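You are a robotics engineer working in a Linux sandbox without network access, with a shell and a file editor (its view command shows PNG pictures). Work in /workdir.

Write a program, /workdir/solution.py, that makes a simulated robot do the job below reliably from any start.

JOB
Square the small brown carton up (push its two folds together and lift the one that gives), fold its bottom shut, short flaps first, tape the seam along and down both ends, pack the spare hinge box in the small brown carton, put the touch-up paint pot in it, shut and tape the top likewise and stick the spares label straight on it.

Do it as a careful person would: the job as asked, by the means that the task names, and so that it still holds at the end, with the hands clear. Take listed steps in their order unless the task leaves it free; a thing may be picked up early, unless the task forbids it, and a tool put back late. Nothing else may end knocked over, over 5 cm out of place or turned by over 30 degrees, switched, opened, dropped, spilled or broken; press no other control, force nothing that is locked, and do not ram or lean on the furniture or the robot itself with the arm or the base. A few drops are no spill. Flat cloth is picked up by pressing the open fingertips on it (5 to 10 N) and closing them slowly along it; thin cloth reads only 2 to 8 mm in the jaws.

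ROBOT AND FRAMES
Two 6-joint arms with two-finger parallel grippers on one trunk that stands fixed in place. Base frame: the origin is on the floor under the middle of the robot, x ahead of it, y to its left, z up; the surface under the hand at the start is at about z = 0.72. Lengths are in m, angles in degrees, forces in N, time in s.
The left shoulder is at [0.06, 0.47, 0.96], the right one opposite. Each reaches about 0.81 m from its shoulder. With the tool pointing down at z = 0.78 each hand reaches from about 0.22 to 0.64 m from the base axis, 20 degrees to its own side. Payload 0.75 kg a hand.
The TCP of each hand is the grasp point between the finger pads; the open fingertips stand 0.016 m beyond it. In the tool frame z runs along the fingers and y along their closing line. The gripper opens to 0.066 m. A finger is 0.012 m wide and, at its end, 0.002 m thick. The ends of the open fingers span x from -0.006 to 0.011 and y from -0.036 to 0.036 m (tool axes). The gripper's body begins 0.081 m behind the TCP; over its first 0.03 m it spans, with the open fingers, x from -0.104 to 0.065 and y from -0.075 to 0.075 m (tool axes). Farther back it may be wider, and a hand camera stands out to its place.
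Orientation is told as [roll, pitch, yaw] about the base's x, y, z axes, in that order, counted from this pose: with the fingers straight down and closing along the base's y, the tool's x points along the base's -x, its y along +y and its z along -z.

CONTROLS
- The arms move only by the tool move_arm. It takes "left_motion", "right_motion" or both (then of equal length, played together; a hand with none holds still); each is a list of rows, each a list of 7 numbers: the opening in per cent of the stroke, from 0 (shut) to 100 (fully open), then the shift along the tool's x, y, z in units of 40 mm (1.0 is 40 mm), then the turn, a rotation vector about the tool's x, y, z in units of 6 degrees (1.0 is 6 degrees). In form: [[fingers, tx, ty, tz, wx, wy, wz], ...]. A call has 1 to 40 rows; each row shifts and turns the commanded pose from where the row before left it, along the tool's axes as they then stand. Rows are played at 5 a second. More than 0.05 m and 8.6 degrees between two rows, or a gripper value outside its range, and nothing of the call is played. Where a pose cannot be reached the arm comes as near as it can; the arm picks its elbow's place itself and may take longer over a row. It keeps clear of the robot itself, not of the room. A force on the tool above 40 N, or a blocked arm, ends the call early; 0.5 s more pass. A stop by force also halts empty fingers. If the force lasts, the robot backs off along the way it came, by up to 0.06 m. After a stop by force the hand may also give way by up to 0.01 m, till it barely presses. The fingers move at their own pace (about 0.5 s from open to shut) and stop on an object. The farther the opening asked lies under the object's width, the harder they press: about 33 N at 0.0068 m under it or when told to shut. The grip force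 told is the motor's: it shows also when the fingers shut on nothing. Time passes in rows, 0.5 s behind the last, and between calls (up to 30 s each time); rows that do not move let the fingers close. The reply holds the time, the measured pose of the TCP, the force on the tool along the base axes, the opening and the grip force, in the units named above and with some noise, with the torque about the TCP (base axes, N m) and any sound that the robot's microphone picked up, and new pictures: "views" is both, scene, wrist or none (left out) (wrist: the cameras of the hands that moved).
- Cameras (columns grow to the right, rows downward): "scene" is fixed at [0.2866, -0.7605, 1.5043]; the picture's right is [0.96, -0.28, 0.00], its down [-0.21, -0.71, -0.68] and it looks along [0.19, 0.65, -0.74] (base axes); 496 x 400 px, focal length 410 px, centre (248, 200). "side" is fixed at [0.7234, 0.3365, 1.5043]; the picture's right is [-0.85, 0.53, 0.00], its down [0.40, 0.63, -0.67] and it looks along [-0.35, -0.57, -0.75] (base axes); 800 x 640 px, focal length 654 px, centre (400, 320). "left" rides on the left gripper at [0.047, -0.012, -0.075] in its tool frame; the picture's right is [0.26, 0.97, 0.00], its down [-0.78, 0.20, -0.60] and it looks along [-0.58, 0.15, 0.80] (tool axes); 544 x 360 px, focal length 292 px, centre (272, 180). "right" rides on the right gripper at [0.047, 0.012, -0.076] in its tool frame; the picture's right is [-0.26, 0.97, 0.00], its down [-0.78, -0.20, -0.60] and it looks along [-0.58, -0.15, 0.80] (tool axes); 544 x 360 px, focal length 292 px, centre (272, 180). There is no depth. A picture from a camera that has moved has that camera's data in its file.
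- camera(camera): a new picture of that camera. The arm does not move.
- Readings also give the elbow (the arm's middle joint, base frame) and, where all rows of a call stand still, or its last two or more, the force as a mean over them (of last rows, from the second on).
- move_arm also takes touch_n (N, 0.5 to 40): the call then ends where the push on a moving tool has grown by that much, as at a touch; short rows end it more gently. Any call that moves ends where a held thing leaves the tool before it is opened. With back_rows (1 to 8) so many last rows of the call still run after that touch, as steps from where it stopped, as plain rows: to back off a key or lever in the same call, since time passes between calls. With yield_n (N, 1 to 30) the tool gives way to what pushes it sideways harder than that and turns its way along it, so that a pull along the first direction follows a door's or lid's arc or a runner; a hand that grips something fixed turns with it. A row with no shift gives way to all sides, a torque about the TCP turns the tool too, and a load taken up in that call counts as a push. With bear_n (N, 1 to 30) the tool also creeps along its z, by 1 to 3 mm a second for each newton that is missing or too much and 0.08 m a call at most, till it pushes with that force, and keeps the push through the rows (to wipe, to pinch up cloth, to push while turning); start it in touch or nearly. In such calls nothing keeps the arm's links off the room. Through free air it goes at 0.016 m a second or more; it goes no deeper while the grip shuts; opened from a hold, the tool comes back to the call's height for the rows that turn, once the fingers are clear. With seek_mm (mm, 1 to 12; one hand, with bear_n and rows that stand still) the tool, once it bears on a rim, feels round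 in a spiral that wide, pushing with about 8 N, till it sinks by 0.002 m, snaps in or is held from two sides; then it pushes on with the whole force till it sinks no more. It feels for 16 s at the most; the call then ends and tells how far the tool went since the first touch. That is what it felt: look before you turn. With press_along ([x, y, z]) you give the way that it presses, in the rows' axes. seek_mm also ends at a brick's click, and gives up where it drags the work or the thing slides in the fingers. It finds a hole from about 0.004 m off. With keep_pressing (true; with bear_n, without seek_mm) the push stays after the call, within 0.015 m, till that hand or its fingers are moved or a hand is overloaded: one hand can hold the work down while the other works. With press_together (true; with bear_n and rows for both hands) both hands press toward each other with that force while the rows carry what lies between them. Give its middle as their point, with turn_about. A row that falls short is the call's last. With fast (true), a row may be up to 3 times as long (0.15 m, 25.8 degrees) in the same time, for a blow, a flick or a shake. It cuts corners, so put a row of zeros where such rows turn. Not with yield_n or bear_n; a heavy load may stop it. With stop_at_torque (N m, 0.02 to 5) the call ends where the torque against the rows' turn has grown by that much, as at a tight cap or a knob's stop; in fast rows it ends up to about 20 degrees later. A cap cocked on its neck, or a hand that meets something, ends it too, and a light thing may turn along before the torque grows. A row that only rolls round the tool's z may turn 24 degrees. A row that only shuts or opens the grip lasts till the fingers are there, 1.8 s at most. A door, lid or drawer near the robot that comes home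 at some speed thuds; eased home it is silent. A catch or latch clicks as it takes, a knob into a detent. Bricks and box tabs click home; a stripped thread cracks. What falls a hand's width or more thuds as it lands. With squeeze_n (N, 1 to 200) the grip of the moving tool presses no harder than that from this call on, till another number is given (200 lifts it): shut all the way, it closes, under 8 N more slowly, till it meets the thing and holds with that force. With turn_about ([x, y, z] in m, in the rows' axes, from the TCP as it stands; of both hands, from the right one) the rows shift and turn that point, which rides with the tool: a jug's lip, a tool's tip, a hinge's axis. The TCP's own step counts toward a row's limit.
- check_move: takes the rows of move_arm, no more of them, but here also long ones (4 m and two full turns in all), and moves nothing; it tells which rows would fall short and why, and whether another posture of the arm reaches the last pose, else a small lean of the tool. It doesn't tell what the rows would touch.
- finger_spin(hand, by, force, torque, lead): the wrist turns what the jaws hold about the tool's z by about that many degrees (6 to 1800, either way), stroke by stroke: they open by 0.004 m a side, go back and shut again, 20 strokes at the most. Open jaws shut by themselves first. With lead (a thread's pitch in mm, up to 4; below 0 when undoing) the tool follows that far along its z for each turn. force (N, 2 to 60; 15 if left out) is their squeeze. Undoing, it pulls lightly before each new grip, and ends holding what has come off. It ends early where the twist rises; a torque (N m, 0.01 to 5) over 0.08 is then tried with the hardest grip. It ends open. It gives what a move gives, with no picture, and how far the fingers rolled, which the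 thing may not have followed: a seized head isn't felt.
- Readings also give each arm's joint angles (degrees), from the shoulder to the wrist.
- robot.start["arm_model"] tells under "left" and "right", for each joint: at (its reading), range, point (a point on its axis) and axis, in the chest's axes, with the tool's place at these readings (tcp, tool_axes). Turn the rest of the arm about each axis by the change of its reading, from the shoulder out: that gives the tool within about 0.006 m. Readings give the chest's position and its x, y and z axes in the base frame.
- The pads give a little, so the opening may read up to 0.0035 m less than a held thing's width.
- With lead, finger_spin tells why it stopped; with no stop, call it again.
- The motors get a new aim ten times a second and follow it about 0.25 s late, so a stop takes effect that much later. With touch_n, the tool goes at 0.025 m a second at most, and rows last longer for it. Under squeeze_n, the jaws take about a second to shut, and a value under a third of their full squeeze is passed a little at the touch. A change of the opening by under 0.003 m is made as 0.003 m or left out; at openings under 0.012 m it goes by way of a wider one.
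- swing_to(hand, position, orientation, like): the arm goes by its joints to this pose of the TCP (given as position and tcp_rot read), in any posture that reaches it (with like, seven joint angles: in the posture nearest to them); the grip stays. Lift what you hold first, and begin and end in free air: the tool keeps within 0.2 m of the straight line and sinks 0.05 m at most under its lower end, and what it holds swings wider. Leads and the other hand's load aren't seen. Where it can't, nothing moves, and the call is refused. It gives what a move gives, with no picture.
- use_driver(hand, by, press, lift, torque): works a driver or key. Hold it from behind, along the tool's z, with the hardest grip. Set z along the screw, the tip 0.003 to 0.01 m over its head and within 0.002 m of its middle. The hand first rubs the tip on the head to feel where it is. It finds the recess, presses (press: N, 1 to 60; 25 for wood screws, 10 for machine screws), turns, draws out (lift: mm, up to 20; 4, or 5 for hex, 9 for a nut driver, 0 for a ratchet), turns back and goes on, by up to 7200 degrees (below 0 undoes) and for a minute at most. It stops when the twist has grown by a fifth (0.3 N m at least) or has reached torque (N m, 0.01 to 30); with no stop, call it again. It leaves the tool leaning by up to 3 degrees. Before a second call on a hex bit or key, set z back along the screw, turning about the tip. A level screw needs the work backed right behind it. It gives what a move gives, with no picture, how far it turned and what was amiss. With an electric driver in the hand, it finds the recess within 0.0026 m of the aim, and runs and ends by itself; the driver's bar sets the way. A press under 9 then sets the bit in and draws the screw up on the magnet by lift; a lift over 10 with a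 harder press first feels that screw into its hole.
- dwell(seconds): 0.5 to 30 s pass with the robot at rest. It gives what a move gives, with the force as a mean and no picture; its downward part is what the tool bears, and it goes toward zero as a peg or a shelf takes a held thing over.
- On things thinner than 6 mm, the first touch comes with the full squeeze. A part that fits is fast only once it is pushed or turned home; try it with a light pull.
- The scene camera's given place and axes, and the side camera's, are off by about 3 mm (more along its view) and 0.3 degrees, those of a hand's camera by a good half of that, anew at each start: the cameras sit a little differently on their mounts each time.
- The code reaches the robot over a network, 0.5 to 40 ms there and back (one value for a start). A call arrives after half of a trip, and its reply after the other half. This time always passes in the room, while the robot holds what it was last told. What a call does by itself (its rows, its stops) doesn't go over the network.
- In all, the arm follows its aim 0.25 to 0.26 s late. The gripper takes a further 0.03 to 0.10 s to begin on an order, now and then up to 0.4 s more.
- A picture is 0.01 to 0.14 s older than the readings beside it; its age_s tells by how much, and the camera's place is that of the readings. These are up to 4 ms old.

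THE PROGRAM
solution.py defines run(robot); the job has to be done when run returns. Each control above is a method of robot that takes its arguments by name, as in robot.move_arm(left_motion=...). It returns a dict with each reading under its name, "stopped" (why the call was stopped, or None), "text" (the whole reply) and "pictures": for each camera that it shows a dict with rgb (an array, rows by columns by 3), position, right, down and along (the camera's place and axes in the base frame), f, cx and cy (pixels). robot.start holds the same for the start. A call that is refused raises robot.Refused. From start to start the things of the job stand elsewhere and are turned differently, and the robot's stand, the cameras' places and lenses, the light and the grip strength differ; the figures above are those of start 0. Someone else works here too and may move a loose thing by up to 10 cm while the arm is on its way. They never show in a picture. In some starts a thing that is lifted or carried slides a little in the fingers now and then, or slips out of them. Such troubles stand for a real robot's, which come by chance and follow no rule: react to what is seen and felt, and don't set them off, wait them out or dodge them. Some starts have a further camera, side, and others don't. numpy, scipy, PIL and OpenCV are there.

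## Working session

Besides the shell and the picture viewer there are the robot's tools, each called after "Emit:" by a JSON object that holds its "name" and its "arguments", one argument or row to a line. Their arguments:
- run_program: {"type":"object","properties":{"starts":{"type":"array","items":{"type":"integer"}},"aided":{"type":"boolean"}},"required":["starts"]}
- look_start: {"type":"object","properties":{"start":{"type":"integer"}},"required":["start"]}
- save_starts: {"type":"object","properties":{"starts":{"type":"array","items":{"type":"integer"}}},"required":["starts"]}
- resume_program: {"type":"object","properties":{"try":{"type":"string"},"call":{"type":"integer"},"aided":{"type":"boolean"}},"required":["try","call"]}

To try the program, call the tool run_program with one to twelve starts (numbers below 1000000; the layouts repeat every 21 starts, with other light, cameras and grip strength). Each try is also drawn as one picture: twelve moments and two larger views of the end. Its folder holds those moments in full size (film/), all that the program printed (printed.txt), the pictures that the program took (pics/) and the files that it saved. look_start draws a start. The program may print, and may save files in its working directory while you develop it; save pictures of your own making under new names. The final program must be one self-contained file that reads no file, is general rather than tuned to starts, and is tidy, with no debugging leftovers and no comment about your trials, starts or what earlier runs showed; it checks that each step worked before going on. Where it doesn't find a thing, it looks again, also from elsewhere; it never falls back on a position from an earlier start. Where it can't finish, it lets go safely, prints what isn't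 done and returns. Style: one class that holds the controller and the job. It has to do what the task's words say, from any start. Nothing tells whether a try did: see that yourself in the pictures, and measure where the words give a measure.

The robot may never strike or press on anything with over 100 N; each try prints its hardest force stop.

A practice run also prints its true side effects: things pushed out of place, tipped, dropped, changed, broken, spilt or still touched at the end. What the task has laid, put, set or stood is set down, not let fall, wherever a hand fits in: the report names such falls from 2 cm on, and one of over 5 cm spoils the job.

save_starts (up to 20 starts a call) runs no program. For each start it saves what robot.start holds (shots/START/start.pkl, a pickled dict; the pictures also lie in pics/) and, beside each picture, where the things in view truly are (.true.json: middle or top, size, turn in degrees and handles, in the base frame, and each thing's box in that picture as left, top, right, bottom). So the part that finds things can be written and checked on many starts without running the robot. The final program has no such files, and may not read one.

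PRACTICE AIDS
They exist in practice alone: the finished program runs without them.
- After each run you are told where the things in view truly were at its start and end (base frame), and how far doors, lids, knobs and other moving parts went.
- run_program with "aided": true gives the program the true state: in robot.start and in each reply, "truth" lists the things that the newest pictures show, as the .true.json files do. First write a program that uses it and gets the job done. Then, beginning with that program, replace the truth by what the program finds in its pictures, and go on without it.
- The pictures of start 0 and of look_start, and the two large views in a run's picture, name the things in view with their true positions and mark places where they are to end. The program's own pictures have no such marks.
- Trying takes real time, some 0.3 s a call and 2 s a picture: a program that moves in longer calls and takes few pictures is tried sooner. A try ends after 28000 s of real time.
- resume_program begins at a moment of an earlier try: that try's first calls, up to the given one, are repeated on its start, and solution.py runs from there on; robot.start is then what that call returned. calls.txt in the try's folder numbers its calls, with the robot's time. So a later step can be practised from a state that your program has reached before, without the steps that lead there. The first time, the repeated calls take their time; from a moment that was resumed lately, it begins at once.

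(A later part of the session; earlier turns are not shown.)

```bash
cd /workdir && cat src/m_ctl.py
```

```text
# ------------------------------------------------------------ the controller

# Spread of the unknowns: camera mount (mm, degrees), then the arm's errors as links() takes them.
ARM_SPREAD = vec(*[1.7] * 3, *[0.17] * 3, 1.2, 0.6, 0.8, 3, 2, 3, 3, 3, 2, 0.25, 0.25, 1.5, 1.5, 1.5)
ERROR_SPREAD = {'left': ARM_SPREAD, 'right': ARM_SPREAD, 'scene': vec(3, 3, 6, 0.3, 0.3, 0.3)}
# The soft joints (N m a degree) give way to a weight that the motors leave unborne (N, at a point on the tool),
# and come to rest some degrees short of their aim.
STIFFNESS = vec(1.3, 3.2, 3.2, 1.0, 1.0, 0.19)
UNBORNE = 6.0, -Z * 0.14
FRICTION = vec(0.03, 0.7, 0.48, 0.25, 0.2, 0.18)
SURVEY = {
    'left': [(63, 16, 94, -14, 58, 2), (64, 10, 81, -21, 83, -8), (22, 40, 45, 23, 110, -53),
             (29, -16, 104, 4, 72, -68), (-4, 1, 122, 79, 85, 6), (-2, 22, 83, 75, 94, 41),
             (53, 2, 106, 4, 30, 128), (52, 12, 98, 0, 72, 40)],
    'right': [(43, -15, 108, -2, 70, 91), (31, -16, 138, 48, 33, 27), (-25, 27, 75, 72, 105, 56),
              (-49, -15, 124, 61, 102, 10), (31, 47, 40, -5, 109, -29), (54, -3, 114, -55, 94, -40),
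              (-17, -33, 121, 2, 68, -97), (0, -8, 112, 0, 78, -5)],
}
# Where the hands' cameras look at the carton from: always, when a hand looks alone, and to see the carton's ends.
EYES = {'left': vec(-0.1, 0.26, 0.34), 'right': vec(-0.1, -0.26, 0.34)}
LONE_EYES = {'left': vec(0.13, 0.3, 0.27), 'right': vec(0.13, -0.24, 0.3)}
END_EYES = {'left': vec(-0.22, 0.16, 0.3), 'right': vec(0.22, -0.2, 0.3)}
PARK = vec(15, -25, 100, 0, 90, 0)
OPEN, SHUT = 100.0, 0.0
# How well a shape has to fit the pictures for the thing to count as seen.
CLEAR = 0.19
SLACK = {hand: np.zeros(3) for hand in HANDS}


class Mishap(Exception):
    """Something did not go as planned."""


class Unseen(Mishap):
    """A thing is nowhere to be seen."""


class Job:
    """Controller and job. Poses are true poses (p, R) in the base frame; the arms' errors are calibrated out."""

    def __init__(self, robot):
        self.robot = robot
        self.reply = robot.start
        self.error = {name: np.zeros(len(spread)) for name, spread in ERROR_SPREAD.items()}
        self.grip = {hand: OPEN for hand in HANDS}
        self.command, self.goal, self.trim, self.way, self.press = {}, {}, {}, {}, {}
        self.load = {hand: (0.0, np.zeros(3)) for hand in HANDS}
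        self.carried = {hand: NOTHING for hand in HANDS}
        self.point = {hand: Z * TIP for hand in HANDS}
        self.held = {hand: None for hand in HANDS}
        self.unsure = set()
        # The things: their places, their bulk, and the poses that set them down where they were taken from.
        self.things, self.blocks, self.way_back, self.doubted = {}, {}, {}, None
        self.lie, self.packed, self.spare_place = {name: name for name in THINGS}, set(), None
        self.gun_home, self.gun_astray, self.in_hand = None, False, inverse(GUN_GRASP)
        self.flip, self.label_laid, self.aside = 1, False, 0.0
        # The carton: flaps holds the folds of its upper ones; the right, near, left and far one.
        self.lying, self.place, self.shear, self.rim, self.flaps = True, np.zeros(3), 2.0, HIGH_RIM, np.zeros(4)
        self.taped, self.passes, self.views, self.doubts = False, 0, [], []
        for hand in HANDS:
            self.start_from_reading(hand)

    # ----- readings

    def call(self, control, **arguments):
        try:
            reply = getattr(self.robot, control)(**arguments)
        except self.robot.Refused as why:
            raise Mishap(why) from why
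        if 'left_position' in reply:
            self.reply = reply
        return reply

    def joints(self, hand):
        return np.delete(np.array(self.reply[hand + '_joint angles'], float), 2)

    def read_pose(self, hand):
        turn = Rotation.from_euler('xyz', self.reply[hand + '_tcp_rot'], degrees=True).as_matrix()
        return np.array(self.reply[hand + '_position'], float), turn @ DOWN

    def pose(self, hand):
        """Where the tool truly is."""
        return corrected(hand, self.joints(hand), self.error[hand][6:], *self.read_pose(hand))

    def aim(self, hand):
        """Where the tool was last sent."""
        return fk(hand, self.goal[hand], self.error[hand][6:])

    def opening(self, hand):
        return self.reply[hand + '_opening']

    def force(self, hand):
        return np.array(self.reply[hand + '_wrist_force'], float)

    def start_from_reading(self, hand):
        """Rows are steps from the last command, which after a stop is known only roughly."""
        self.unsure.add(hand)
        self.command[hand] = self.read_pose(hand)
        self.goal[hand] = self.joints(hand)
        self.trim[hand] = np.zeros(6)
        self.way[hand] = np.zeros(6)
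        self.press[hand] = np.zeros(3)

    def take_stop(self, hands):
        """Goes on from where a call has fallen short. Only a flap that leaves the fingers is no mishap."""
        why = self.reply['stopped'] or ''
        for hand in HANDS if why else hands:
            self.start_from_reading(hand)
        if 'left the tool' in why:
            hand = 'left' if 'left hand' in why else 'right' if 'right hand' in why else list(hands)[0]
            why = self.held[hand] and self.lose(hand)
        if why:
            raise Mishap(why)

    def lose(self, hand):
        """Notes that a thing has fallen from a hand, and puts that into words."""
        name = self.held[hand]
        if name in self.things:
            self.things[name] = vec(*placed_balls(self.pose(hand), self.carried[hand])[0, :2], self.things[name][2])
        self.release(hand)
        return f'the {name} has slipped out of the fingers'

    def release(self, hand):
        """Notes that a hand is empty again."""
        name, self.held[hand] = self.held[hand], None
        self.load[hand], self.carried[hand], self.point[hand] = (0.0, np.zeros(3)), NOTHING, Z * TIP
        if name in self.things:
            self.note(name, self.things[name])

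    def send(self, hand, q):
        """Gives a hand in free air its command as a whole pose, in the posture of the joint readings q."""
        way = np.clip(self.way[hand] + (q - self.goal[hand]) / 0.3, -1, 1)
        p, R = fk(hand, q + self.lead(hand, q, np.zeros(3)) + FRICTION * way)
        turn = Rotation.from_matrix(R @ DOWN).as_euler('xyz', degrees=True)
        try:
            reply = self.call('swing_to', hand=hand, position=p.tolist(), orientation=turn.tolist(),
                              like=np.insert(q, 2, 0).tolist())
        except Mishap:
            return False
        if reply['stopped'] or np.abs(self.joints(hand) - q).max() > 20:
            self.take_stop([hand])
            return False
        self.command[hand], self.goal[hand], self.way[hand] = (p, R), q, way
        self.unsure.discard(hand)
        return True

    # ----- motion

    def solve(self, hand, pose, near=None):
        q = ik(hand, pose[0], pose[1], self.goal[hand] if near is None else near, self.error[hand][6:])
        if q is None or joint_margin(q) < 1:
            raise Mishap(f'the {hand} hand cannot reach {np.round(pose[0], 2)}')
        return q

    def follow(self, lines, near, speed):
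        """Joint rows {hand: q} from near along straight lines {hand: (pose, pose)}, the hands in step; they end
        with None where a pose is out of reach. Rows get shorter where a nearly straight wrist has to spin."""
        full = 1 / max(self.steps(*line, speed) for line in lines.values())
        rows, done, step = [near], 0.0, full
        while done < 1 - 1e-6:
            share = min(done + step, 1)
            row = {hand: ik(hand, *between(*line, share), rows[-1][hand], self.error[hand][6:])
                   for hand, line in lines.items()}
            if any(q is None for q in row.values()):
                return rows[1:] + [None]
            if step > full / 7 and max(np.abs(q - rows[-1][hand]).max() for hand, q in row.items()) > 22:
                step /= 2
            else:
                rows, done, step = rows + [row], share, min(2 * step, full)
        return rows[1:]

    def room(self, hand, q, poses):
        """How freely, in degrees, the joints go from q through these poses; below 1 where they cannot."""
        path = [q]
        for line in zip([fk(hand, q, self.error[hand][6:])] + poses, poses):
            rows = self.follow({hand: line}, {hand: path[-1]}, 1.0)
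            if rows[-1] is None:
                return -99
            path += [row[hand] for row in rows]
        return min(min(joint_margin(q), 2 + abs(q[4]), 75 - np.abs(q - last).max())
                   for last, q in zip([q] + path, path))

    def posture(self, hand, poses):
        """Joint readings for the first pose, in a wrist posture that lasts through the others."""
        choices = [ik(hand, *poses[0], q, self.error[hand][6:]) for q in ik_all(hand, *poses[0])]
        choices = [(self.room(hand, q, poses[1:]), q) for q in choices if q is not None]
        if not choices or max(room for room, q in choices) < 1:
            raise Mishap(f'the {hand} hand cannot reach {np.round(poses[0][0], 2)}')
        return max(choices, key=lambda c: min(c[0], 15) - np.abs(c[1] - self.goal[hand]).max() / 30)[1]

    def best_way(self, hand, ways, blocks, like):
        """Of some (merit, poses), the one that the arm follows most freely and clear of some blocks, in a posture
        near to like. Tells the joint readings at its start, too."""
        choices = []
        for merit, way in ways:
            gap = min(gap_to_blocks(balls_at(pose), blocks) for pose in way)
            for q in ik_all(hand, *way[0]):
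                freedom = min(self.room(hand, q, way[1:]), 12) - np.abs(q - like)[3:].max() / 100
                space = 600 * min(gap, 0.01) + 200 * min(self.clearance(hand, q), 0.02)
                choices.append((merit + freedom + space, q, way))
        if not choices:
            raise Mishap(f'the {hand} hand cannot reach the work')
        _, q, way = max(choices, key=lambda choice: choice[0])
        return self.solve(hand, way[0], q), way

    @staticmethod
    def steps(a, b, speed):
        """How many rows the way from pose a to pose b takes; at speed 1 a row is 30 mm or 6.5 degrees."""
        return max(1, int(np.ceil(max(norm(b[0] - a[0]) / 0.03, angle_between(a[1], b[1]) / 6.5) / speed - 1e-3)))

    def by_joints(self, hand, q_from, q_to, speed=1.0):
        poses = [fk(hand, q_from + (q_to - q_from) * k / 8) for k in range(9)]
        pace = max(max(norm(b[0] - a[0]) / 0.03, angle_between(a[1], b[1]) / 6.5) for a, b in zip(poses, poses[1:]))
        n = max(1, int(np.ceil(max(pace * 8, np.abs(q_to - q_from).max() / 10) / speed)))
        return [q_from + (q_to - q_from) * k / n for k in range(1, n + 1)]

    def by_lines(self, stops, speed=1.0):
        """Joint rows along straight lines through the poses of stops {hand: poses}, the hands in step."""
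        rows, now = [{hand: self.goal[hand] for hand in stops}], {hand: self.aim(hand) for hand in stops}
        for leg in range(max(len(poses) for poses in stops.values())):
            to = {hand: poses[min(leg, len(poses) - 1)] for hand, poses in stops.items()}
            rows += self.follow({hand: (now[hand], to[hand]) for hand in stops}, rows[-1], speed)
            if rows[-1] is None or any(joint_margin(q) < 1 or np.abs(q - last[hand]).max() > 75
                                       for last, row in zip(rows, rows[1:]) for hand, q in row.items()):
                raise Mishap('a pose is out of reach')
            now = to
        return {hand: [row[hand] for row in rows[1:]] for hand in stops}

    def lead(self, hand, q, press):
        """How far the soft joints must be aimed ahead to bear their load and to press (N, tool axes)."""
        torques = sum(joint_torques(hand, q, Z * weight, centre)
                      for weight, centre in (UNBORNE, self.load[hand]) if weight)
        if press.any():
            torques += joint_torques(hand, q, fk(hand, q)[1] @ press, self.point[hand])
        return torques / STIFFNESS + self.trim[hand]

    def pushing(self, hand, direction):
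        """How hard a hand pushes in a direction: what it was told, less what its joints have spent by running past
        their goal. The joints with the least friction count most."""
        levers = joint_torques(hand, self.goal[hand], direction, self.point[hand])
        weights = levers / (STIFFNESS * (FRICTION + 0.05)) ** 2
        spent = STIFFNESS * (self.joints(hand) - self.goal[hand])
        return direction @ self.aim(hand)[1] @ self.press[hand] - weights @ spent / (weights @ levers)

    def play(self, rows, grip=None, press=None, rest=0, gradually=False, **options):
        """Plays joint rows {hand: [q]}, aiming ahead of sag and friction. Tells whether they all ran.

        press {hand: force in the tool's axes} is reached over the first rows and lasts till it is changed.
        grip {hand: per cent} is asked for at once, or gradually over the rows.
        """
        before, grip_before = dict(self.press), dict(self.grip)
        self.grip.update(grip or {})
        self.press.update(press or {})
        count = max(len(qs) for qs in rows.values()) + rest
        motions, states = {}, {}
        for hand, qs in rows.items():
            (p0, R0), q0, way = self.command[hand], self.goal[hand], self.way[hand]
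            motions[hand], states[hand] = [], []
            for k, q in enumerate(list(qs) + [qs[-1] if len(qs) else q0] * (count - len(qs))):
                way = np.clip(way + (q - q0) / 0.3, -1, 1)
                force = before[hand] + (self.press[hand] - before[hand]) * min(1, (k + 1) / min(count, 4))
                p, R = fk(hand, q + self.lead(hand, q, force) + FRICTION * way) if len(qs) else (p0, R0)
                shift, turn = R0.T @ (p - p0), np.degrees(log_rot(R0.T @ R))
                shift, turn = shift * min(1, 0.049 / (norm(shift) + 1e-9)), turn * min(1, 8.5 / (norm(turn) + 1e-9))
                fingers = np.interp(k + 1, [0, len(qs) if gradually else 1], [grip_before[hand], self.grip[hand]])
                motions[hand].append([float(fingers), *(shift / 0.04).tolist(), *(turn / 6).tolist()])
                p0, R0, q0 = p0 + R0 @ shift, R0 @ rotvec(np.radians(turn)), q
                states[hand].append(((p0, R0), q0, way))
        for first in range(0, count, 40):
            last = min(first + 40, count) - 1
            for hand in rows:
                self.command[hand], self.goal[hand], self.way[hand] = states[hand][last]
            reply = self.call('move_arm', **{hand + '_motion': motions[hand][first:last + 1] for hand in rows},
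                              **options)
            if reply['stopped'] or 'out of reach' in reply['text']:
                self.take_stop(rows)
                return False
        for hand in rows:
            if np.abs(self.goal[hand] - self.joints(hand)).max() > 20:  # the wrist has taken another posture
                self.goal[hand] = self.solve(hand, self.aim(hand), self.joints(hand))
        return True

    def move(self, speed=1.0, left=None, right=None, push=None, **options):
        """Moves one hand or both along straight lines; each is given a pose or a list of poses.

        push {hand: force in the base's axes} is what the hands press with from now on.
        """
        stops = {hand: way if isinstance(way, list) else [way]
                 for hand, way in zip(HANDS, (left, right)) if way is not None}
        for hand in push or {}:
            stops.setdefault(hand, [self.aim(hand)])
        press = {hand: stops[hand][-1][1].T @ force for hand, force in (push or {}).items()}
        return self.play(self.by_lines(stops, speed), press=press, **options)

    def stay(self, **push):
        """Hands in touch stay where they have got to, and press with just the given force."""
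        for hand in push:
            self.goal[hand], self.way[hand], self.trim[hand] = self.joints(hand), np.zeros(6), np.zeros(6)
        return self.move(push=push, rest=1)

    def shift(self, hand, step, speed=1.0, **options):
        p, R = self.aim(hand)
        return self.move(speed, **{hand: (p + step, R)}, **options)

    def swing(self, left=None, right=None, speed=1.0, **options):
        """Moves one hand or both by their joints, in free air: to joint readings, to a pose,
        or to the first of a list of poses that are to follow."""
        rows = {}
        for hand, to in zip(HANDS, (left, right)):
            if to is not None:
                self.trim[hand] = np.zeros(6)
                q = to if isinstance(to, np.ndarray) else self.posture(hand, to if isinstance(to, list) else [to])
                rows[hand] = self.by_joints(hand, self.goal[hand], q, speed)
        return self.play(rows, **options)

    def balls(self, hand, q):
        return arm_balls(hand, q, self.error[hand][6:], np.vstack([hand_balls(0.066), self.carried[hand]]))

    def obstacles(self, *but):
        return [one for name, blocks in self.blocks.items() if name not in but for one in blocks]

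    def clearance(self, hand, q, other=None):
        """The least gap between this arm at joint readings q and the room, the things and the other arm."""
        other_hand = HANDS[hand == 'left']
        balls = self.balls(hand, q)
        return min(gap_to_blocks(balls, FIXTURES + self.obstacles()),
                   gap_between(balls, self.balls(other_hand, self.goal[other_hand] if other is None else other)))

    def twist(self, hand, q):
        """The torque of a load about the closing line. Only above zero does the gripper's body stop it from turning."""
        weight, centre = self.load[hand]
        return weight * np.cross(centre, fk(hand, q)[1][2])[1]

    def route(self, hand, q_to):
        """Joint readings by way of which the arm gets to q_to with room to spare; or None."""
        q_from = self.goal[hand]
        ends = [(q, self.clearance(hand, q)) for q in (q_from, q_to)]
        least_twist = min(self.twist(hand, q_from), self.twist(hand, q_to), 0) - 0.06

        def free(a, b):
            n = int(np.abs(b - a).max() / 4) + 2
            for k in sorted(range(1, n), key=lambda k: k % 4):
                q = a + (b - a) * k / n
                need = min([0.03] + [gap - 0.004 + 0.001 * np.abs(q - end).max() for end, gap in ends])
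                if self.clearance(hand, q) < need or self.twist(hand, q) < least_twist:
                    return False
            return True

        def raised(q, by):
            return np.clip(q + vec(-0.4 * by * np.sign(q[0]), -by, 0, 0, 0, 0), JOINT_LOW + 2, JOINT_HIGH - 2)

        detours = [[]] + [[raised((q_from + q_to) / 2, by)] for by in (10, 20, 35)]
        detours += [[raised(q_from, by), raised(q_to, by)] for by in (10, 20, 35, 50)]
        detours += [[vec(*PARK[:3], *q_from[3:]), vec(*PARK[:3], *q_to[3:])],
                    [raised(q_from, 20), vec(*PARK[:3], *q_from[3:]), vec(*PARK[:3], *q_to[3:]), raised(q_to, 20)]]
        random = np.random.default_rng(0)
        detours += [[raised(q + random.normal(size=6) * vec(12, 8, 15, 25, 25, 25), 20) for q in (q_from, q_to)]
                    for _ in range(150)]
        for way in detours:
            stops = [q_from]
            for q in way + [q_to]:
                a = stops[-1]
                if a[4] * q[4] < 0:  # the wrist passes its straight posture with the other joints at rest
                    middle = a + (q - a) * a[4] / (a[4] - q[4])
                    stops += [middle + vec(0, 0, 0, 0, bend * np.sign(a[4]), 0) for bend in (14, -18)]
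                stops.append(q)
            if all(free(a, b) for a, b in zip(stops, stops[1:])):
                return stops
        return None

    def take_route(self, hand, stops, speed, **options):
        """Goes through the joint readings of a route. Tells whether the arm got to its end."""
        rows = []
        for a, b in zip(stops, stops[1:]):
            if a[4] * b[4] > 0:
                rows += self.by_joints(hand, a, b, speed)
            elif self.play({hand: rows or [a]}, **options):
                self.send(hand, b)
                rows = list(np.linspace(self.goal[hand], b, 5)[1:])
            else:
                return False
        return self.play({hand: rows}, **options) and np.abs(self.goal[hand] - stops[-1]).max() < 1

    def travel(self, left=None, right=None, speed=1.2, grip=None, **options):
        """Like swing, but round whatever is in the way; one arm after the other."""
        targets = {hand: to if isinstance(to, np.ndarray) else self.posture(hand, to if isinstance(to, list) else [to])
                   for hand, to in zip(HANDS, (left, right)) if to is not None}
        for hand in sorted(targets, key=lambda hand: -self.clearance(hand, targets[hand])):
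            fingers = {hand: (grip or {}).get(hand, self.grip[hand])}
            for _ in range(3):
                self.trim[hand] = np.zeros(6)
                stops = self.route(hand, targets[hand])
                if stops is None:
                    raise Mishap(f'the {hand} arm finds no free way')
                if self.take_route(hand, stops, speed, grip=fingers, **options):
                    break
            else:
                raise Mishap(f'the {hand} arm does not get to its place')
            if hand in self.unsure:
                self.send(hand, targets[hand])

    def settle(self, *hands, within=0.0015):
        """Makes up for what the soft joints lag behind their goal. For use in free air."""
        for _ in range(3):
            off = [hand for hand in hands if norm(self.pose(hand)[0] - self.aim(hand)[0]) > within
                   or angle_between(self.pose(hand)[1], self.aim(hand)[1]) > 1.0]
            if not off:
                break
            for hand in off:
                lag = np.clip(self.goal[hand] - self.joints(hand), -2, 2)
                lag[np.abs(lag) < 0.08] = 0
                self.trim[hand] = np.clip(self.trim[hand] + 0.9 * lag, -2, 2)
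                self.way[hand] = np.clip(self.way[hand] + lag / 0.3, -1, 1)
            self.play({hand: [self.goal[hand]] for hand in off}, rest=1)

    def fingers(self, left=None, right=None, **options):
        grip = {hand: value for hand, value in zip(HANDS, (left, right)) if value is not None}
        self.play({hand: [] for hand in grip}, grip=grip, rest=3, **options)

    def let_go(self, *hands):
        self.fingers(**{hand: OPEN for hand in hands})
        self.move(0.7, **{hand: backed(self.aim(hand), 0.06) for hand in hands})

    def withdraw(self, *hands):
        """Takes hands up and out of the way."""
        self.travel(**{hand: vec(*PARK[:3], *self.goal[hand][3:]) for hand in hands})

    # ----- cameras

    def placed(self, view):
        view['p'], view['R'] = camera_pose(view, self.error[view['name']])
        return view

    def look(self, name):
        picture = self.call('camera', camera=name)['pictures'][name]
        readings = (self.joints(name), self.opening(name)) if name in HANDS else ()
        return self.placed(make_view(name, picture, *readings))

    def survey(self):
        """Pictures of the table from many postures of both arms."""
        views = []
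        for k, (left, right) in enumerate(zip(SURVEY['left'], SURVEY['right'])):
            self.swing(vec(*left), vec(*right), speed=1.2, rest=2)
            views += [self.look(hand) for hand in HANDS]
            if k == 3:
                views.append(self.look('scene'))
        return views

    def calibrate(self, views):
        """Finds the errors of the arms and cameras that make the pictures agree with each other."""
        names = list(ERROR_SPREAD)
        spread = np.concatenate([ERROR_SPREAD[name] for name in names])
        cuts = np.cumsum([len(ERROR_SPREAD[name]) for name in names])[:-1]
        pairs = [(a, b, *match(a, b, 50)) for a, b in itertools.combinations(views, 2)]
        pairs = [pair for pair in pairs if len(pair[2]) >= 6]

        def residuals(x):
            self.error = dict(zip(names, np.split(x, cuts)))
            for view in views:
                self.placed(view)
            return np.concatenate([epipolar_error(a, b, rays(a, pa), rays(b, pb)) for a, b, pa, pb in pairs])

        x = np.concatenate([self.error[name] for name in names])
        for scale in (20, 10, 5, 2.5, 1.5, 1, 1):
            r = residuals(x)
            jacobian = np.array([(residuals(x + e * 1e-3) - r) / 1e-3 for e in np.eye(len(x))]).T
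            step = np.zeros(len(x))
            for _ in range(8):
                weight = 1 / (1 + ((r + jacobian @ step) / scale) ** 2) ** 2 / max(scale, 1.5) ** 2
                step = -np.linalg.solve(jacobian.T @ (jacobian * weight[:, None]) + np.diag(spread ** -2.0),
                                        jacobian.T @ (weight * r) + x / spread ** 2)
            x = x + step
        return int(np.sum(np.abs(residuals(x)) < 1.5))
```

```bash
cd /workdir && grep -n "if .*self.move(\|if .*self.shift(\|return self.move\|= self.move\|if .*self.stay\|and self.move\|or self.move" src/*.py; grep -h "STOP" runs/07[5-9]*/trace.txt runs/08*/trace.txt | sed 's/#[0-9]* //; s/:[0-9]* stopped in row [0-9]*//' | cut -c1-90 | sort | uniq -c | sort -rn | head -30; cat tmp/ed.py
```

```text
src/m_ctl.py:299:        return self.move(push=push, rest=1)
src/m_ctl.py:303:        return self.move(speed, **{hand: (p + step, R)}, **options)
src/q_flaps.py:85:            if not self.move(0.06, **{hand: pinch}, grip={hand: OPEN * gap / 0.066}, gradually=True, rest=3):
     56 STOP fold_short_flaps (right hand): the held thing left the tool; the commanded pose is no
     42 STOP fold_short_flaps (left hand): the held thing left the tool; the commanded pose is now
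      2 STOP put_back (right hand): the held thing left the tool; the commanded pose is now the
      2 STOP grasp_gun (right hand): the held thing left the tool; the commanded pose is now the
      1 STOP stay (right hand): the held thing left the tool; the commanded pose is now the
      1 STOP put_back (right hand): the held thing left the tool; the commanded pose is now th
      1 STOP plant (right hand): the force on the tool passed its limit at 42 N (the reading
      1 STOP pick_up (right hand): the force on the tool passed its limit at 46 N (the reading
      1 STOP pack (right hand): the held thing left the tool; the commanded pose is now the
      1 STOP grasp (right hand): the force on the tool passed its limit at 40 N (the readin
      1 STOP fold_short_flaps (right hand): the force on the tool passed its limit at 41 N (the re
      1 STOP fold_short_flaps (right hand): the force on the tool passed its limit at 40 N (the re
def sub(f,a,b,n=1):
    f='/workdir/'+f; s=open(f).read(); assert s.count(a)>=1,(f,a[:60]); assert n==0 or s.count(a)==1,('many',f,a[:60]); open(f,'w').write(s.replace(a,b))
def cut(f,a,b,new):
    """replace from the start of a up to (not including) b"""
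    f='/workdir/'+f; s=open(f).read(); i=s.index(a); j=s.index(b,i+1) if b else len(s); open(f,'w').write(s[:i]+new+s[j:])
```

```bash
cd /workdir && cat src/p_square.py src/t_job.py
```

```text
    # ----- squaring up

    @staticmethod
    def backstop(place, off=0.0, height=0.0, roll=0.0):
        """The shut left fingers at the lying carton's left fold."""
        a, b = axes(place)
        R = rot(Z, 20) @ frame(-Z * cosd(40) - b * sind(40), x=-a) @ rot(Z, roll)
        return fingertip(at(place, -0.015, LONG / 2 + off, height), R, x=0.005, y=0.002)

    @staticmethod
    def straddle(place, across, height, tilt, finger):
        """The open right fingers astride the right fold; finger is -1 for the outer one and 1 for the inner."""
        a, b = axes(place)
        R = frame(b * sind(tilt) - Z * cosd(tilt), x=-a)
        return fingertip(at(place, -0.01, across, height), R, y=0.034 * finger)

    def lifter(self, place, radius, rise, tilt=32):
        """The outer right fingertip's edge on the right fold, as that swings about the nearest crease."""
        across, height = -LONG / 2 - radius * cosd(rise) - 0.001, CARD + radius * sind(rise) - 0.0005
        return self.straddle(place, across, height, tilt, -1)

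    def squaring_place(self):
        """Where the flat carton and the hands at its folds have the most room."""
        def bulk(place):
            return [balls_on(lying_panels(place, 2)), balls_on(lying_panels(moved(place, 0, 0.012), 85)),
                    balls_at(self.backstop(place, 0.012), 0), balls_at(self.lifter(place, SHORT + 0.012, 0)),
                    balls_at(self.straddle(place, -LONG / 2 - SHORT - 0.02, 0.03, 30, -1))]
        return self.roomiest(vec(0.335, -0.06, 0), bulk, (0, 0.015), np.arange(-8, 5) / 100, (0, -4, 4))

    def drag_flat(self, to):
        """Slides the flat carton to a place under the fingertips of both hands."""
        def hands(place, up=0.0):
            turn = rot(Z, place[2])
            lean = leaning(turn @ vec(-0.6, 1, 0), 22)
            return {'left': fingertip(at(place, -0.02, 0.085, 0.008 + up), lean, x=0.005),
                    'right': fingertip(at(place, -0.02, -0.2, 0.011 + up), turn @ DOWN)}

        def path(via):
            return places_between(self.place, via, 2)[1:] + places_between(via, to, 3)[1:]

        vias = [(self.place + to) / 2] + [moved(self.place, -0.02, side) for side in (0.015, -0.015)]
        via = max(vias, key=lambda via: sum(min(self.gap([balls_on(lying_panels(p, 2))]), 0.01) for p in path(via)))
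        stops = [hands(place) for place in path(via)]
        self.travel(**ways(hands(self.place, 0.06), hands(self.place), *stops), grip=dict(left=OPEN, right=OPEN))
        self.move(0.6, **hands(self.place, 0.008))
        self.move(0.3, **hands(self.place), push=dict(left=-Z * 4, right=-Z * 4), rest=3)
        pull = unit(at(to) - at(self.place) + X * 1e-6) * 2 - Z * 4
        self.move(0.5, **ways(*stops), push=dict(left=pull, right=pull), rest=1)
        self.move(0.5, **ways(hands(to, 0.005), hands(to, 0.06)), push=SLACK)
        self.place = to

    def plant(self, right, roll=0.0):
        """Sets the left fingers on the table just off the left fold, and takes the right hand to the first
        of the poses that are to follow. Returns the carton's place once it is pushed against the fingers."""
        off = 0.012
        self.travel(left=[self.backstop(self.place, off + 0.02, 0.08), self.backstop(self.place, off, 0, roll)],
                    right=[shifted(right[0], Z * 0.09)] + right, grip=dict(left=SHUT, right=OPEN))
        self.move(0.6, left=self.backstop(self.place, off, 0.012, roll), right=shifted(right[0], Z * 0.012))
        self.settle(*HANDS)
        self.move(0.2, left=self.backstop(self.place, off, -0.003, roll), right=right[0], rest=2)
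        self.stay(left=-Z * 5)
        return moved(self.place, 0, off - CARD)

    def span(self):
        """The distance between the fingertips of the two hands."""
        left, right = (p + R[:, 2] * TIP for p, R in map(self.pose, HANDS))
        return norm(left - right)

    def crack(self, roll):
        """Pushes the flat carton's folds together and lifts the right one, until the tube opens.

        It opens only if the fingers' edges bear on the folds close to their creases, so the right
        fingertip takes its height from the table.
        """
        b = axes(self.place)[1]
        start = self.lifter(self.place, SHORT + 0.012, -0.8)
        place = self.plant([shifted(start, -Z * 0.003), self.lifter(self.place, 0.163, 75)], roll)
        level = Z * (self.pose('right')[0][2] - start[0][2])
        on = shifted(self.lifter(place, SHORT, self.shear), level)
        miss = 0.0
        for _ in range(4):
            self.move(0.3, right=shifted(on, -b * 0.02 - Z * miss), push=dict(right=b * 0), rest=1)
            self.move(0.2, right=shifted(on, -Z * miss), push=dict(right=b * 4), rest=2)
            high = self.pose('right')[0][2] - on[0][2]
            if abs(high) < 0.0013:
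                break
            miss += 0.8 * high
        level = level + b * np.clip((self.pose('right')[0] - on[0]) @ b, -0.008, 0.008)
        self.move(push=dict(left=-Z * 5 - b * 7, right=b * 11), rest=3)
        flat = self.span()
        self.move(0.25, right=[shifted(self.lifter(place, SHORT, rise), level) for rise in (10, 19, 27)], rest=1)
        arc = [shifted(self.lifter(place, 0.166, rise, tilt), level)
               for rise, tilt in ((35, 32), (50, 28), (65, 22), (78, 16))]
        if self.span() < flat - 0.004:
            self.move(0.4, right=arc[:2], push=dict(left=-Z * 5 - b * 2, right=b * 3))
            self.move(0.4, right=arc[2:], push=dict(right=b * 2))
            self.move(0.6, right=arc[-2::-1], push=dict(right=b * 0))
        self.move(0.4, right=[self.lifter(place, SHORT, 14), self.lifter(place, 0.195, 10)],
                  push=dict(left=-Z * 4, right=b * 0))
        self.shift('right', Z * 0.08 - b * 0.01)
        self.move(0.6, left=self.backstop(place, 0.04, 0.08), push=dict(left=b * 0))
        self.place, self.shear = place, 18

    def bend_square(self):
        """Pushes the opened tube square and on as far as its creases go, after which it stays square."""
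        def pushing(place, rise):
            radius, tilt = np.interp(rise, [15, 60, 90], [0.158, 0.14, 0.125]), np.interp(rise, [60, 80], [30, 45])
            across = -LONG / 2 - radius * cosd(rise) - 0.002 * sind(rise)
            return self.straddle(place, across, radius * sind(rise), tilt, -1)

        def bending(place, shear):
            across = -LONG / 2 - SHORT * cosd(shear) + 0.033 / sind(shear / 2) - 0.002
            return self.straddle(place, across, SHORT * sind(shear) + 0.005, 45 - 0.62 * (shear - 90), 1)

        b, first = axes(self.place)[1], max(self.shear - 4, 9)
        rises = np.linspace(first, 90, 7)
        start = shifted(pushing(self.place, first), -b * 0.03)
        place = self.plant([start] + [pushing(self.place, rise) for rise in rises] + [bending(self.place, 135)])
        self.move(0.4, right=[pushing(place, rise) for rise in rises], push=dict(right=b * 2))
        self.move(0.3, right=bending(place, 92), push=dict(right=-Z * 13 + b), rest=3)
        self.move(0.15, left=[self.backstop(place, 0.007, 0.003), self.backstop(place, 0.02, 0.025)],
                  push=dict(left=b * 0))
        # The tube is about to lean far to the left: it goes to the right until it has room for that.
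        to = self.roomiest(place, lambda p: [balls_on(lying_panels(p, shear)) for shear in (110, 135)],
                           (0,), -np.arange(14) / 100, (0,))
        if to[1] < place[1]:
            self.move(0.2, left=self.backstop(place, 0.003, 0.025), push=dict(left=-b * 3), rest=1)
            self.move(push=dict(right=-Z * 2 + b * 2), rest=1)
            self.move(0.4, left=self.backstop(to, 0.003, 0.025), right=bending(to, 90))
            self.move(0.2, right=bending(to, 92), push=dict(right=-Z * 13 + b), rest=4)
        self.move(0.7, left=[self.backstop(to, 0.03, 0.04), self.backstop(to, 0.1, 0.28)], push=dict(left=b * 0))
        self.move(0.4, right=[bending(to, shear) for shear in (100, 110)], push=dict(right=-Z * 13 + b * 2))
        self.move(0.4, right=[bending(to, shear) for shear in (120, 128, 135)], push=dict(right=-Z * 7 + b * 2))
        self.call('dwell', seconds=6)
        self.move(0.4, right=[bending(to, shear) for shear in (125, 115, 105, 100)], push=dict(right=-Z * 2))
        self.move(0.3, right=backed(bending(to, 95), 0.03), push=dict(right=b * 0))
        self.shift('right', Z * 0.05 - b * 0.03)
        self.place, self.shear = moved(to, 0, -0.005), 90

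    def square_up(self):
        rolls = itertools.cycle((0, -10, 10))
        for _ in range(10):
            if self.shear > 78:
                return
            to = self.squaring_place()
            if self.shear > 8:
                self.bend_square()
            elif not self.is_at(to, 0.012, 3):
                self.drag_flat(to)
            else:
                self.crack(next(rolls))
            self.see_carton(*HANDS)
        raise Mishap('the carton does not stay square')

    # ----- moving the carton between the hands

    def slide(self, to, side, half, height):
        """Slides the carton to a place between the fingertips of both hands, on its walls that lie half away
        from its middle; side is the heading of the left one, from the carton's."""
        def hands(place, off=0.0):
            middle, out = at(place, height=height), rot(Z, place[2] + side) @ X
            return {hand: fingertip(middle + out * sign * (half + off), leaning(out * sign, 42), x=-0.005)
                    for hand, sign in zip(HANDS, (1, -1))}

        def pressing(place):
            out = rot(Z, place[2] + side) @ X
            return dict(left=-out * 3, right=out * 3)

        stops = [hands(place) for place in places_between(self.place, to, 4)]
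        wide = hands(self.place, 0.02)
        self.travel(**ways(both(wide, backed, 0.08), wide, *stops), grip=dict(left=OPEN, right=OPEN))
        self.move(0.7, **wide)
        self.move(0.3, **stops[0], push=pressing(self.place), rest=2)
        self.move(0.5, **ways(*stops[1:]), push=pressing(to), rest=1)
        self.move(0.6, **ways(hands(to, 0.02), both(hands(to, 0.02), backed, 0.08)), push=SLACK)
        self.place = to

    @staticmethod
    def pinching(middle, out, half, lean, tilt):
        """Both hands' open fingertips on two opposite walls: the left one's faces out. The fingers point a
        little toward lean, and lie side by side across it."""
        poses = {}
        for hand, sign in zip(HANDS, (1, -1)):
            R, edge = frame(-sign * out * cosd(tilt) + lean * sind(tilt), x=-lean), 0.005 * np.clip(tilt / 5, -1, 1)
            poses[hand] = fingertip(middle + out * sign * half - lean * edge, R, x=edge)
        return poses

    def pinch_and_turn(self, stops, half, force):
        """Takes the carton between both hands through stops (middle, out, lean, tilt) and lets it go."""
        def hands(stop, off=0.0):
            return self.pinching(stop[0], stop[1], half + off, *stop[2:])

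        def pressing(stop):
            return dict(left=-stop[1] * force, right=stop[1] * force)

        wide = hands(stops[0], 0.022)
        self.travel(**ways(both(wide, shifted, Z * 0.1), wide, *map(hands, stops)), grip=dict(left=OPEN, right=OPEN))
        self.move(0.7, **wide)
        self.settle(*HANDS)
        self.move(0.3, **hands(stops[0]))
        self.move(push=pressing(stops[0]), rest=4)
        for stop in stops[1:]:
            self.move(0.5, **hands(stop), push=pressing(stop))
            if self.span() < 2 * half - 0.035:
                raise Mishap('the carton is not between the hands')
        self.move(push=SLACK, rest=3)
        wide = hands(stops[-1], 0.025)
        self.move(0.4, **wide)
        self.move(**both(wide, shifted, Z * 0.12))

    def pinched_bulk(self, stop, half):
        """Balls on the hands at a stop of pinch_and_turn."""
        return np.vstack([balls_at(pose) for pose in self.pinching(stop[0], stop[1], half, *stop[2:]).values()])

    def stand_up(self):
        """Stands the square tube on its top flaps."""
        if not self.lying:
            return
        self.square_up()
        half = LONG / 2 + CARD

        def taking(place):
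            a, b = axes(place)
            return at(place, 0, -SHORT / 2 * cosd(self.shear), SHORT / 2 + CARD + 0.008), b, a, 10

        def rolled(place, height, roll):
            a, b = axes(place)
            return at(place, height=height), b, rot(b, roll) @ a, 10

        def lying_bulk(place):
            return [balls_on(lying_panels(place, 90)), self.pinched_bulk(taking(place), half + 0.015)]

        def rolling(place):
            return [rolled(place, 0.2, roll) for roll in (15, 50, 90)] + [
                rolled(place, FLAP + WALL / 2 + up, 90) for up in (0.02, 0)]

        def rolling_bulk(place):
            tubes = [tube_panels(middle - np.cross(lean, out) * SHORT / 2, frame(np.cross(lean, out), x=lean), 90,
                                 np.zeros((2, 4))) for middle, out, lean, _ in rolling(place)]
            return [balls_on(np.vstack(tubes)), self.pinched_bulk(rolling(place)[-1], half + 0.02)]

        ys = np.arange(-9, 4) / 100
        to = self.roomiest(vec(0.335, -0.06, 0), lying_bulk, (0, 0.015), ys, (0,))
        if self.gap(lying_bulk(self.place)) < min(self.gap(lying_bulk(to)), 0.015) - 0.008 or abs(self.place[2]) > 12:
            self.slide(to, 90, half, 0.035)
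            self.see_carton(*HANDS)
        end = self.roomiest(vec(0.36, -0.07, 0), rolling_bulk, (-0.01, 0, 0.015), ys, (0,))
        first = taking(self.place)
        self.pinch_and_turn([first, (first[0] + Z * 0.06, *first[1:])] + rolling(end), half, 10)
        self.lying, self.place, self.rim, self.flaps = False, end - vec(0, 0, 90), HIGH_RIM, np.zeros(4)
        self.see_carton(*HANDS)

    # ----- the job

    def back_off(self, hand):
        """Eases a hand off, opens it unless it carries something, and takes it clear."""
        with suppress(Mishap):
            self.stay(**{hand: np.zeros(3)})
            if not self.held[hand] and self.opening(hand) > 0.0012:
                self.fingers(**{hand: OPEN}, squeeze_n=200)
        for step in (Z * 0.04 if self.held[hand] else Z * 0.015 - self.aim(hand)[1][:, 2] * 0.04, Z * 0.07, Z * 0.07):
            if self.clearance(hand, self.goal[hand]) < 0.03:
                with suppress(Mishap):
                    self.shift(hand, step, 0.5)

    def recover(self):
        """After a mishap: takes the hands clear, empties the right one and sees how the carton stands."""
        for hand in HANDS:
            self.back_off(hand)
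        if self.held['right']:
            self.put_back('right')
        free = [hand for hand in HANDS if not self.held[hand]]
        self.see_carton(*free)
        if self.flaps[::2].max() > 85 and not (self.taped or any(self.taped_at(along) for along in (-0.08, 0, 0.08))):
            self.flaps[::2] = np.minimum(self.flaps[::2], 45)
            self.see_carton(*free)

    def persist(self, step, *arguments):
        """Does a step, going on from what is seen after each mishap."""
        for _ in range(5):
            try:
                return step(*arguments)
            except Mishap as why:
                print(f'Going on after a mishap: {why}.')
                self.recover()
        return step(*arguments)

    def work(self):
        steps = [('squaring the carton up', self.square_up),
                 ('standing it bottom up', self.stand_up),
                 ('shutting and taping its bottom', self.shut_and_tape),
                 ('turning it over', self.turn_over),
                 ('packing the hinge box', self.pack, 'box'),
                 ('packing the paint pot', self.pack, 'pot'),
                 ('shutting and taping its top', self.shut_and_tape),
                 ('sticking the label on', self.stick_label),
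                 ('putting the tape gun back', self.tidy_gun)]
        try:
            self.see_all()
            while steps:
                self.persist(*steps[0][1:])
                steps.pop(0)
        except Mishap as why:
            print(f'Giving up: {why}.')
        for hand in HANDS:
            self.back_off(hand)
        for hand in HANDS:
            with suppress(Mishap):
                if self.held[hand]:
                    self.put_back(hand)
                self.withdraw(hand)
        for step in steps:
            print(f'Not done: {step[0]}.')
        for doubt in self.doubts:
            print(f'In doubt: {doubt}.')
        if not steps:
            print('The carton is packed, taped and labelled.')


def run(robot):
    Job(robot).work()
```

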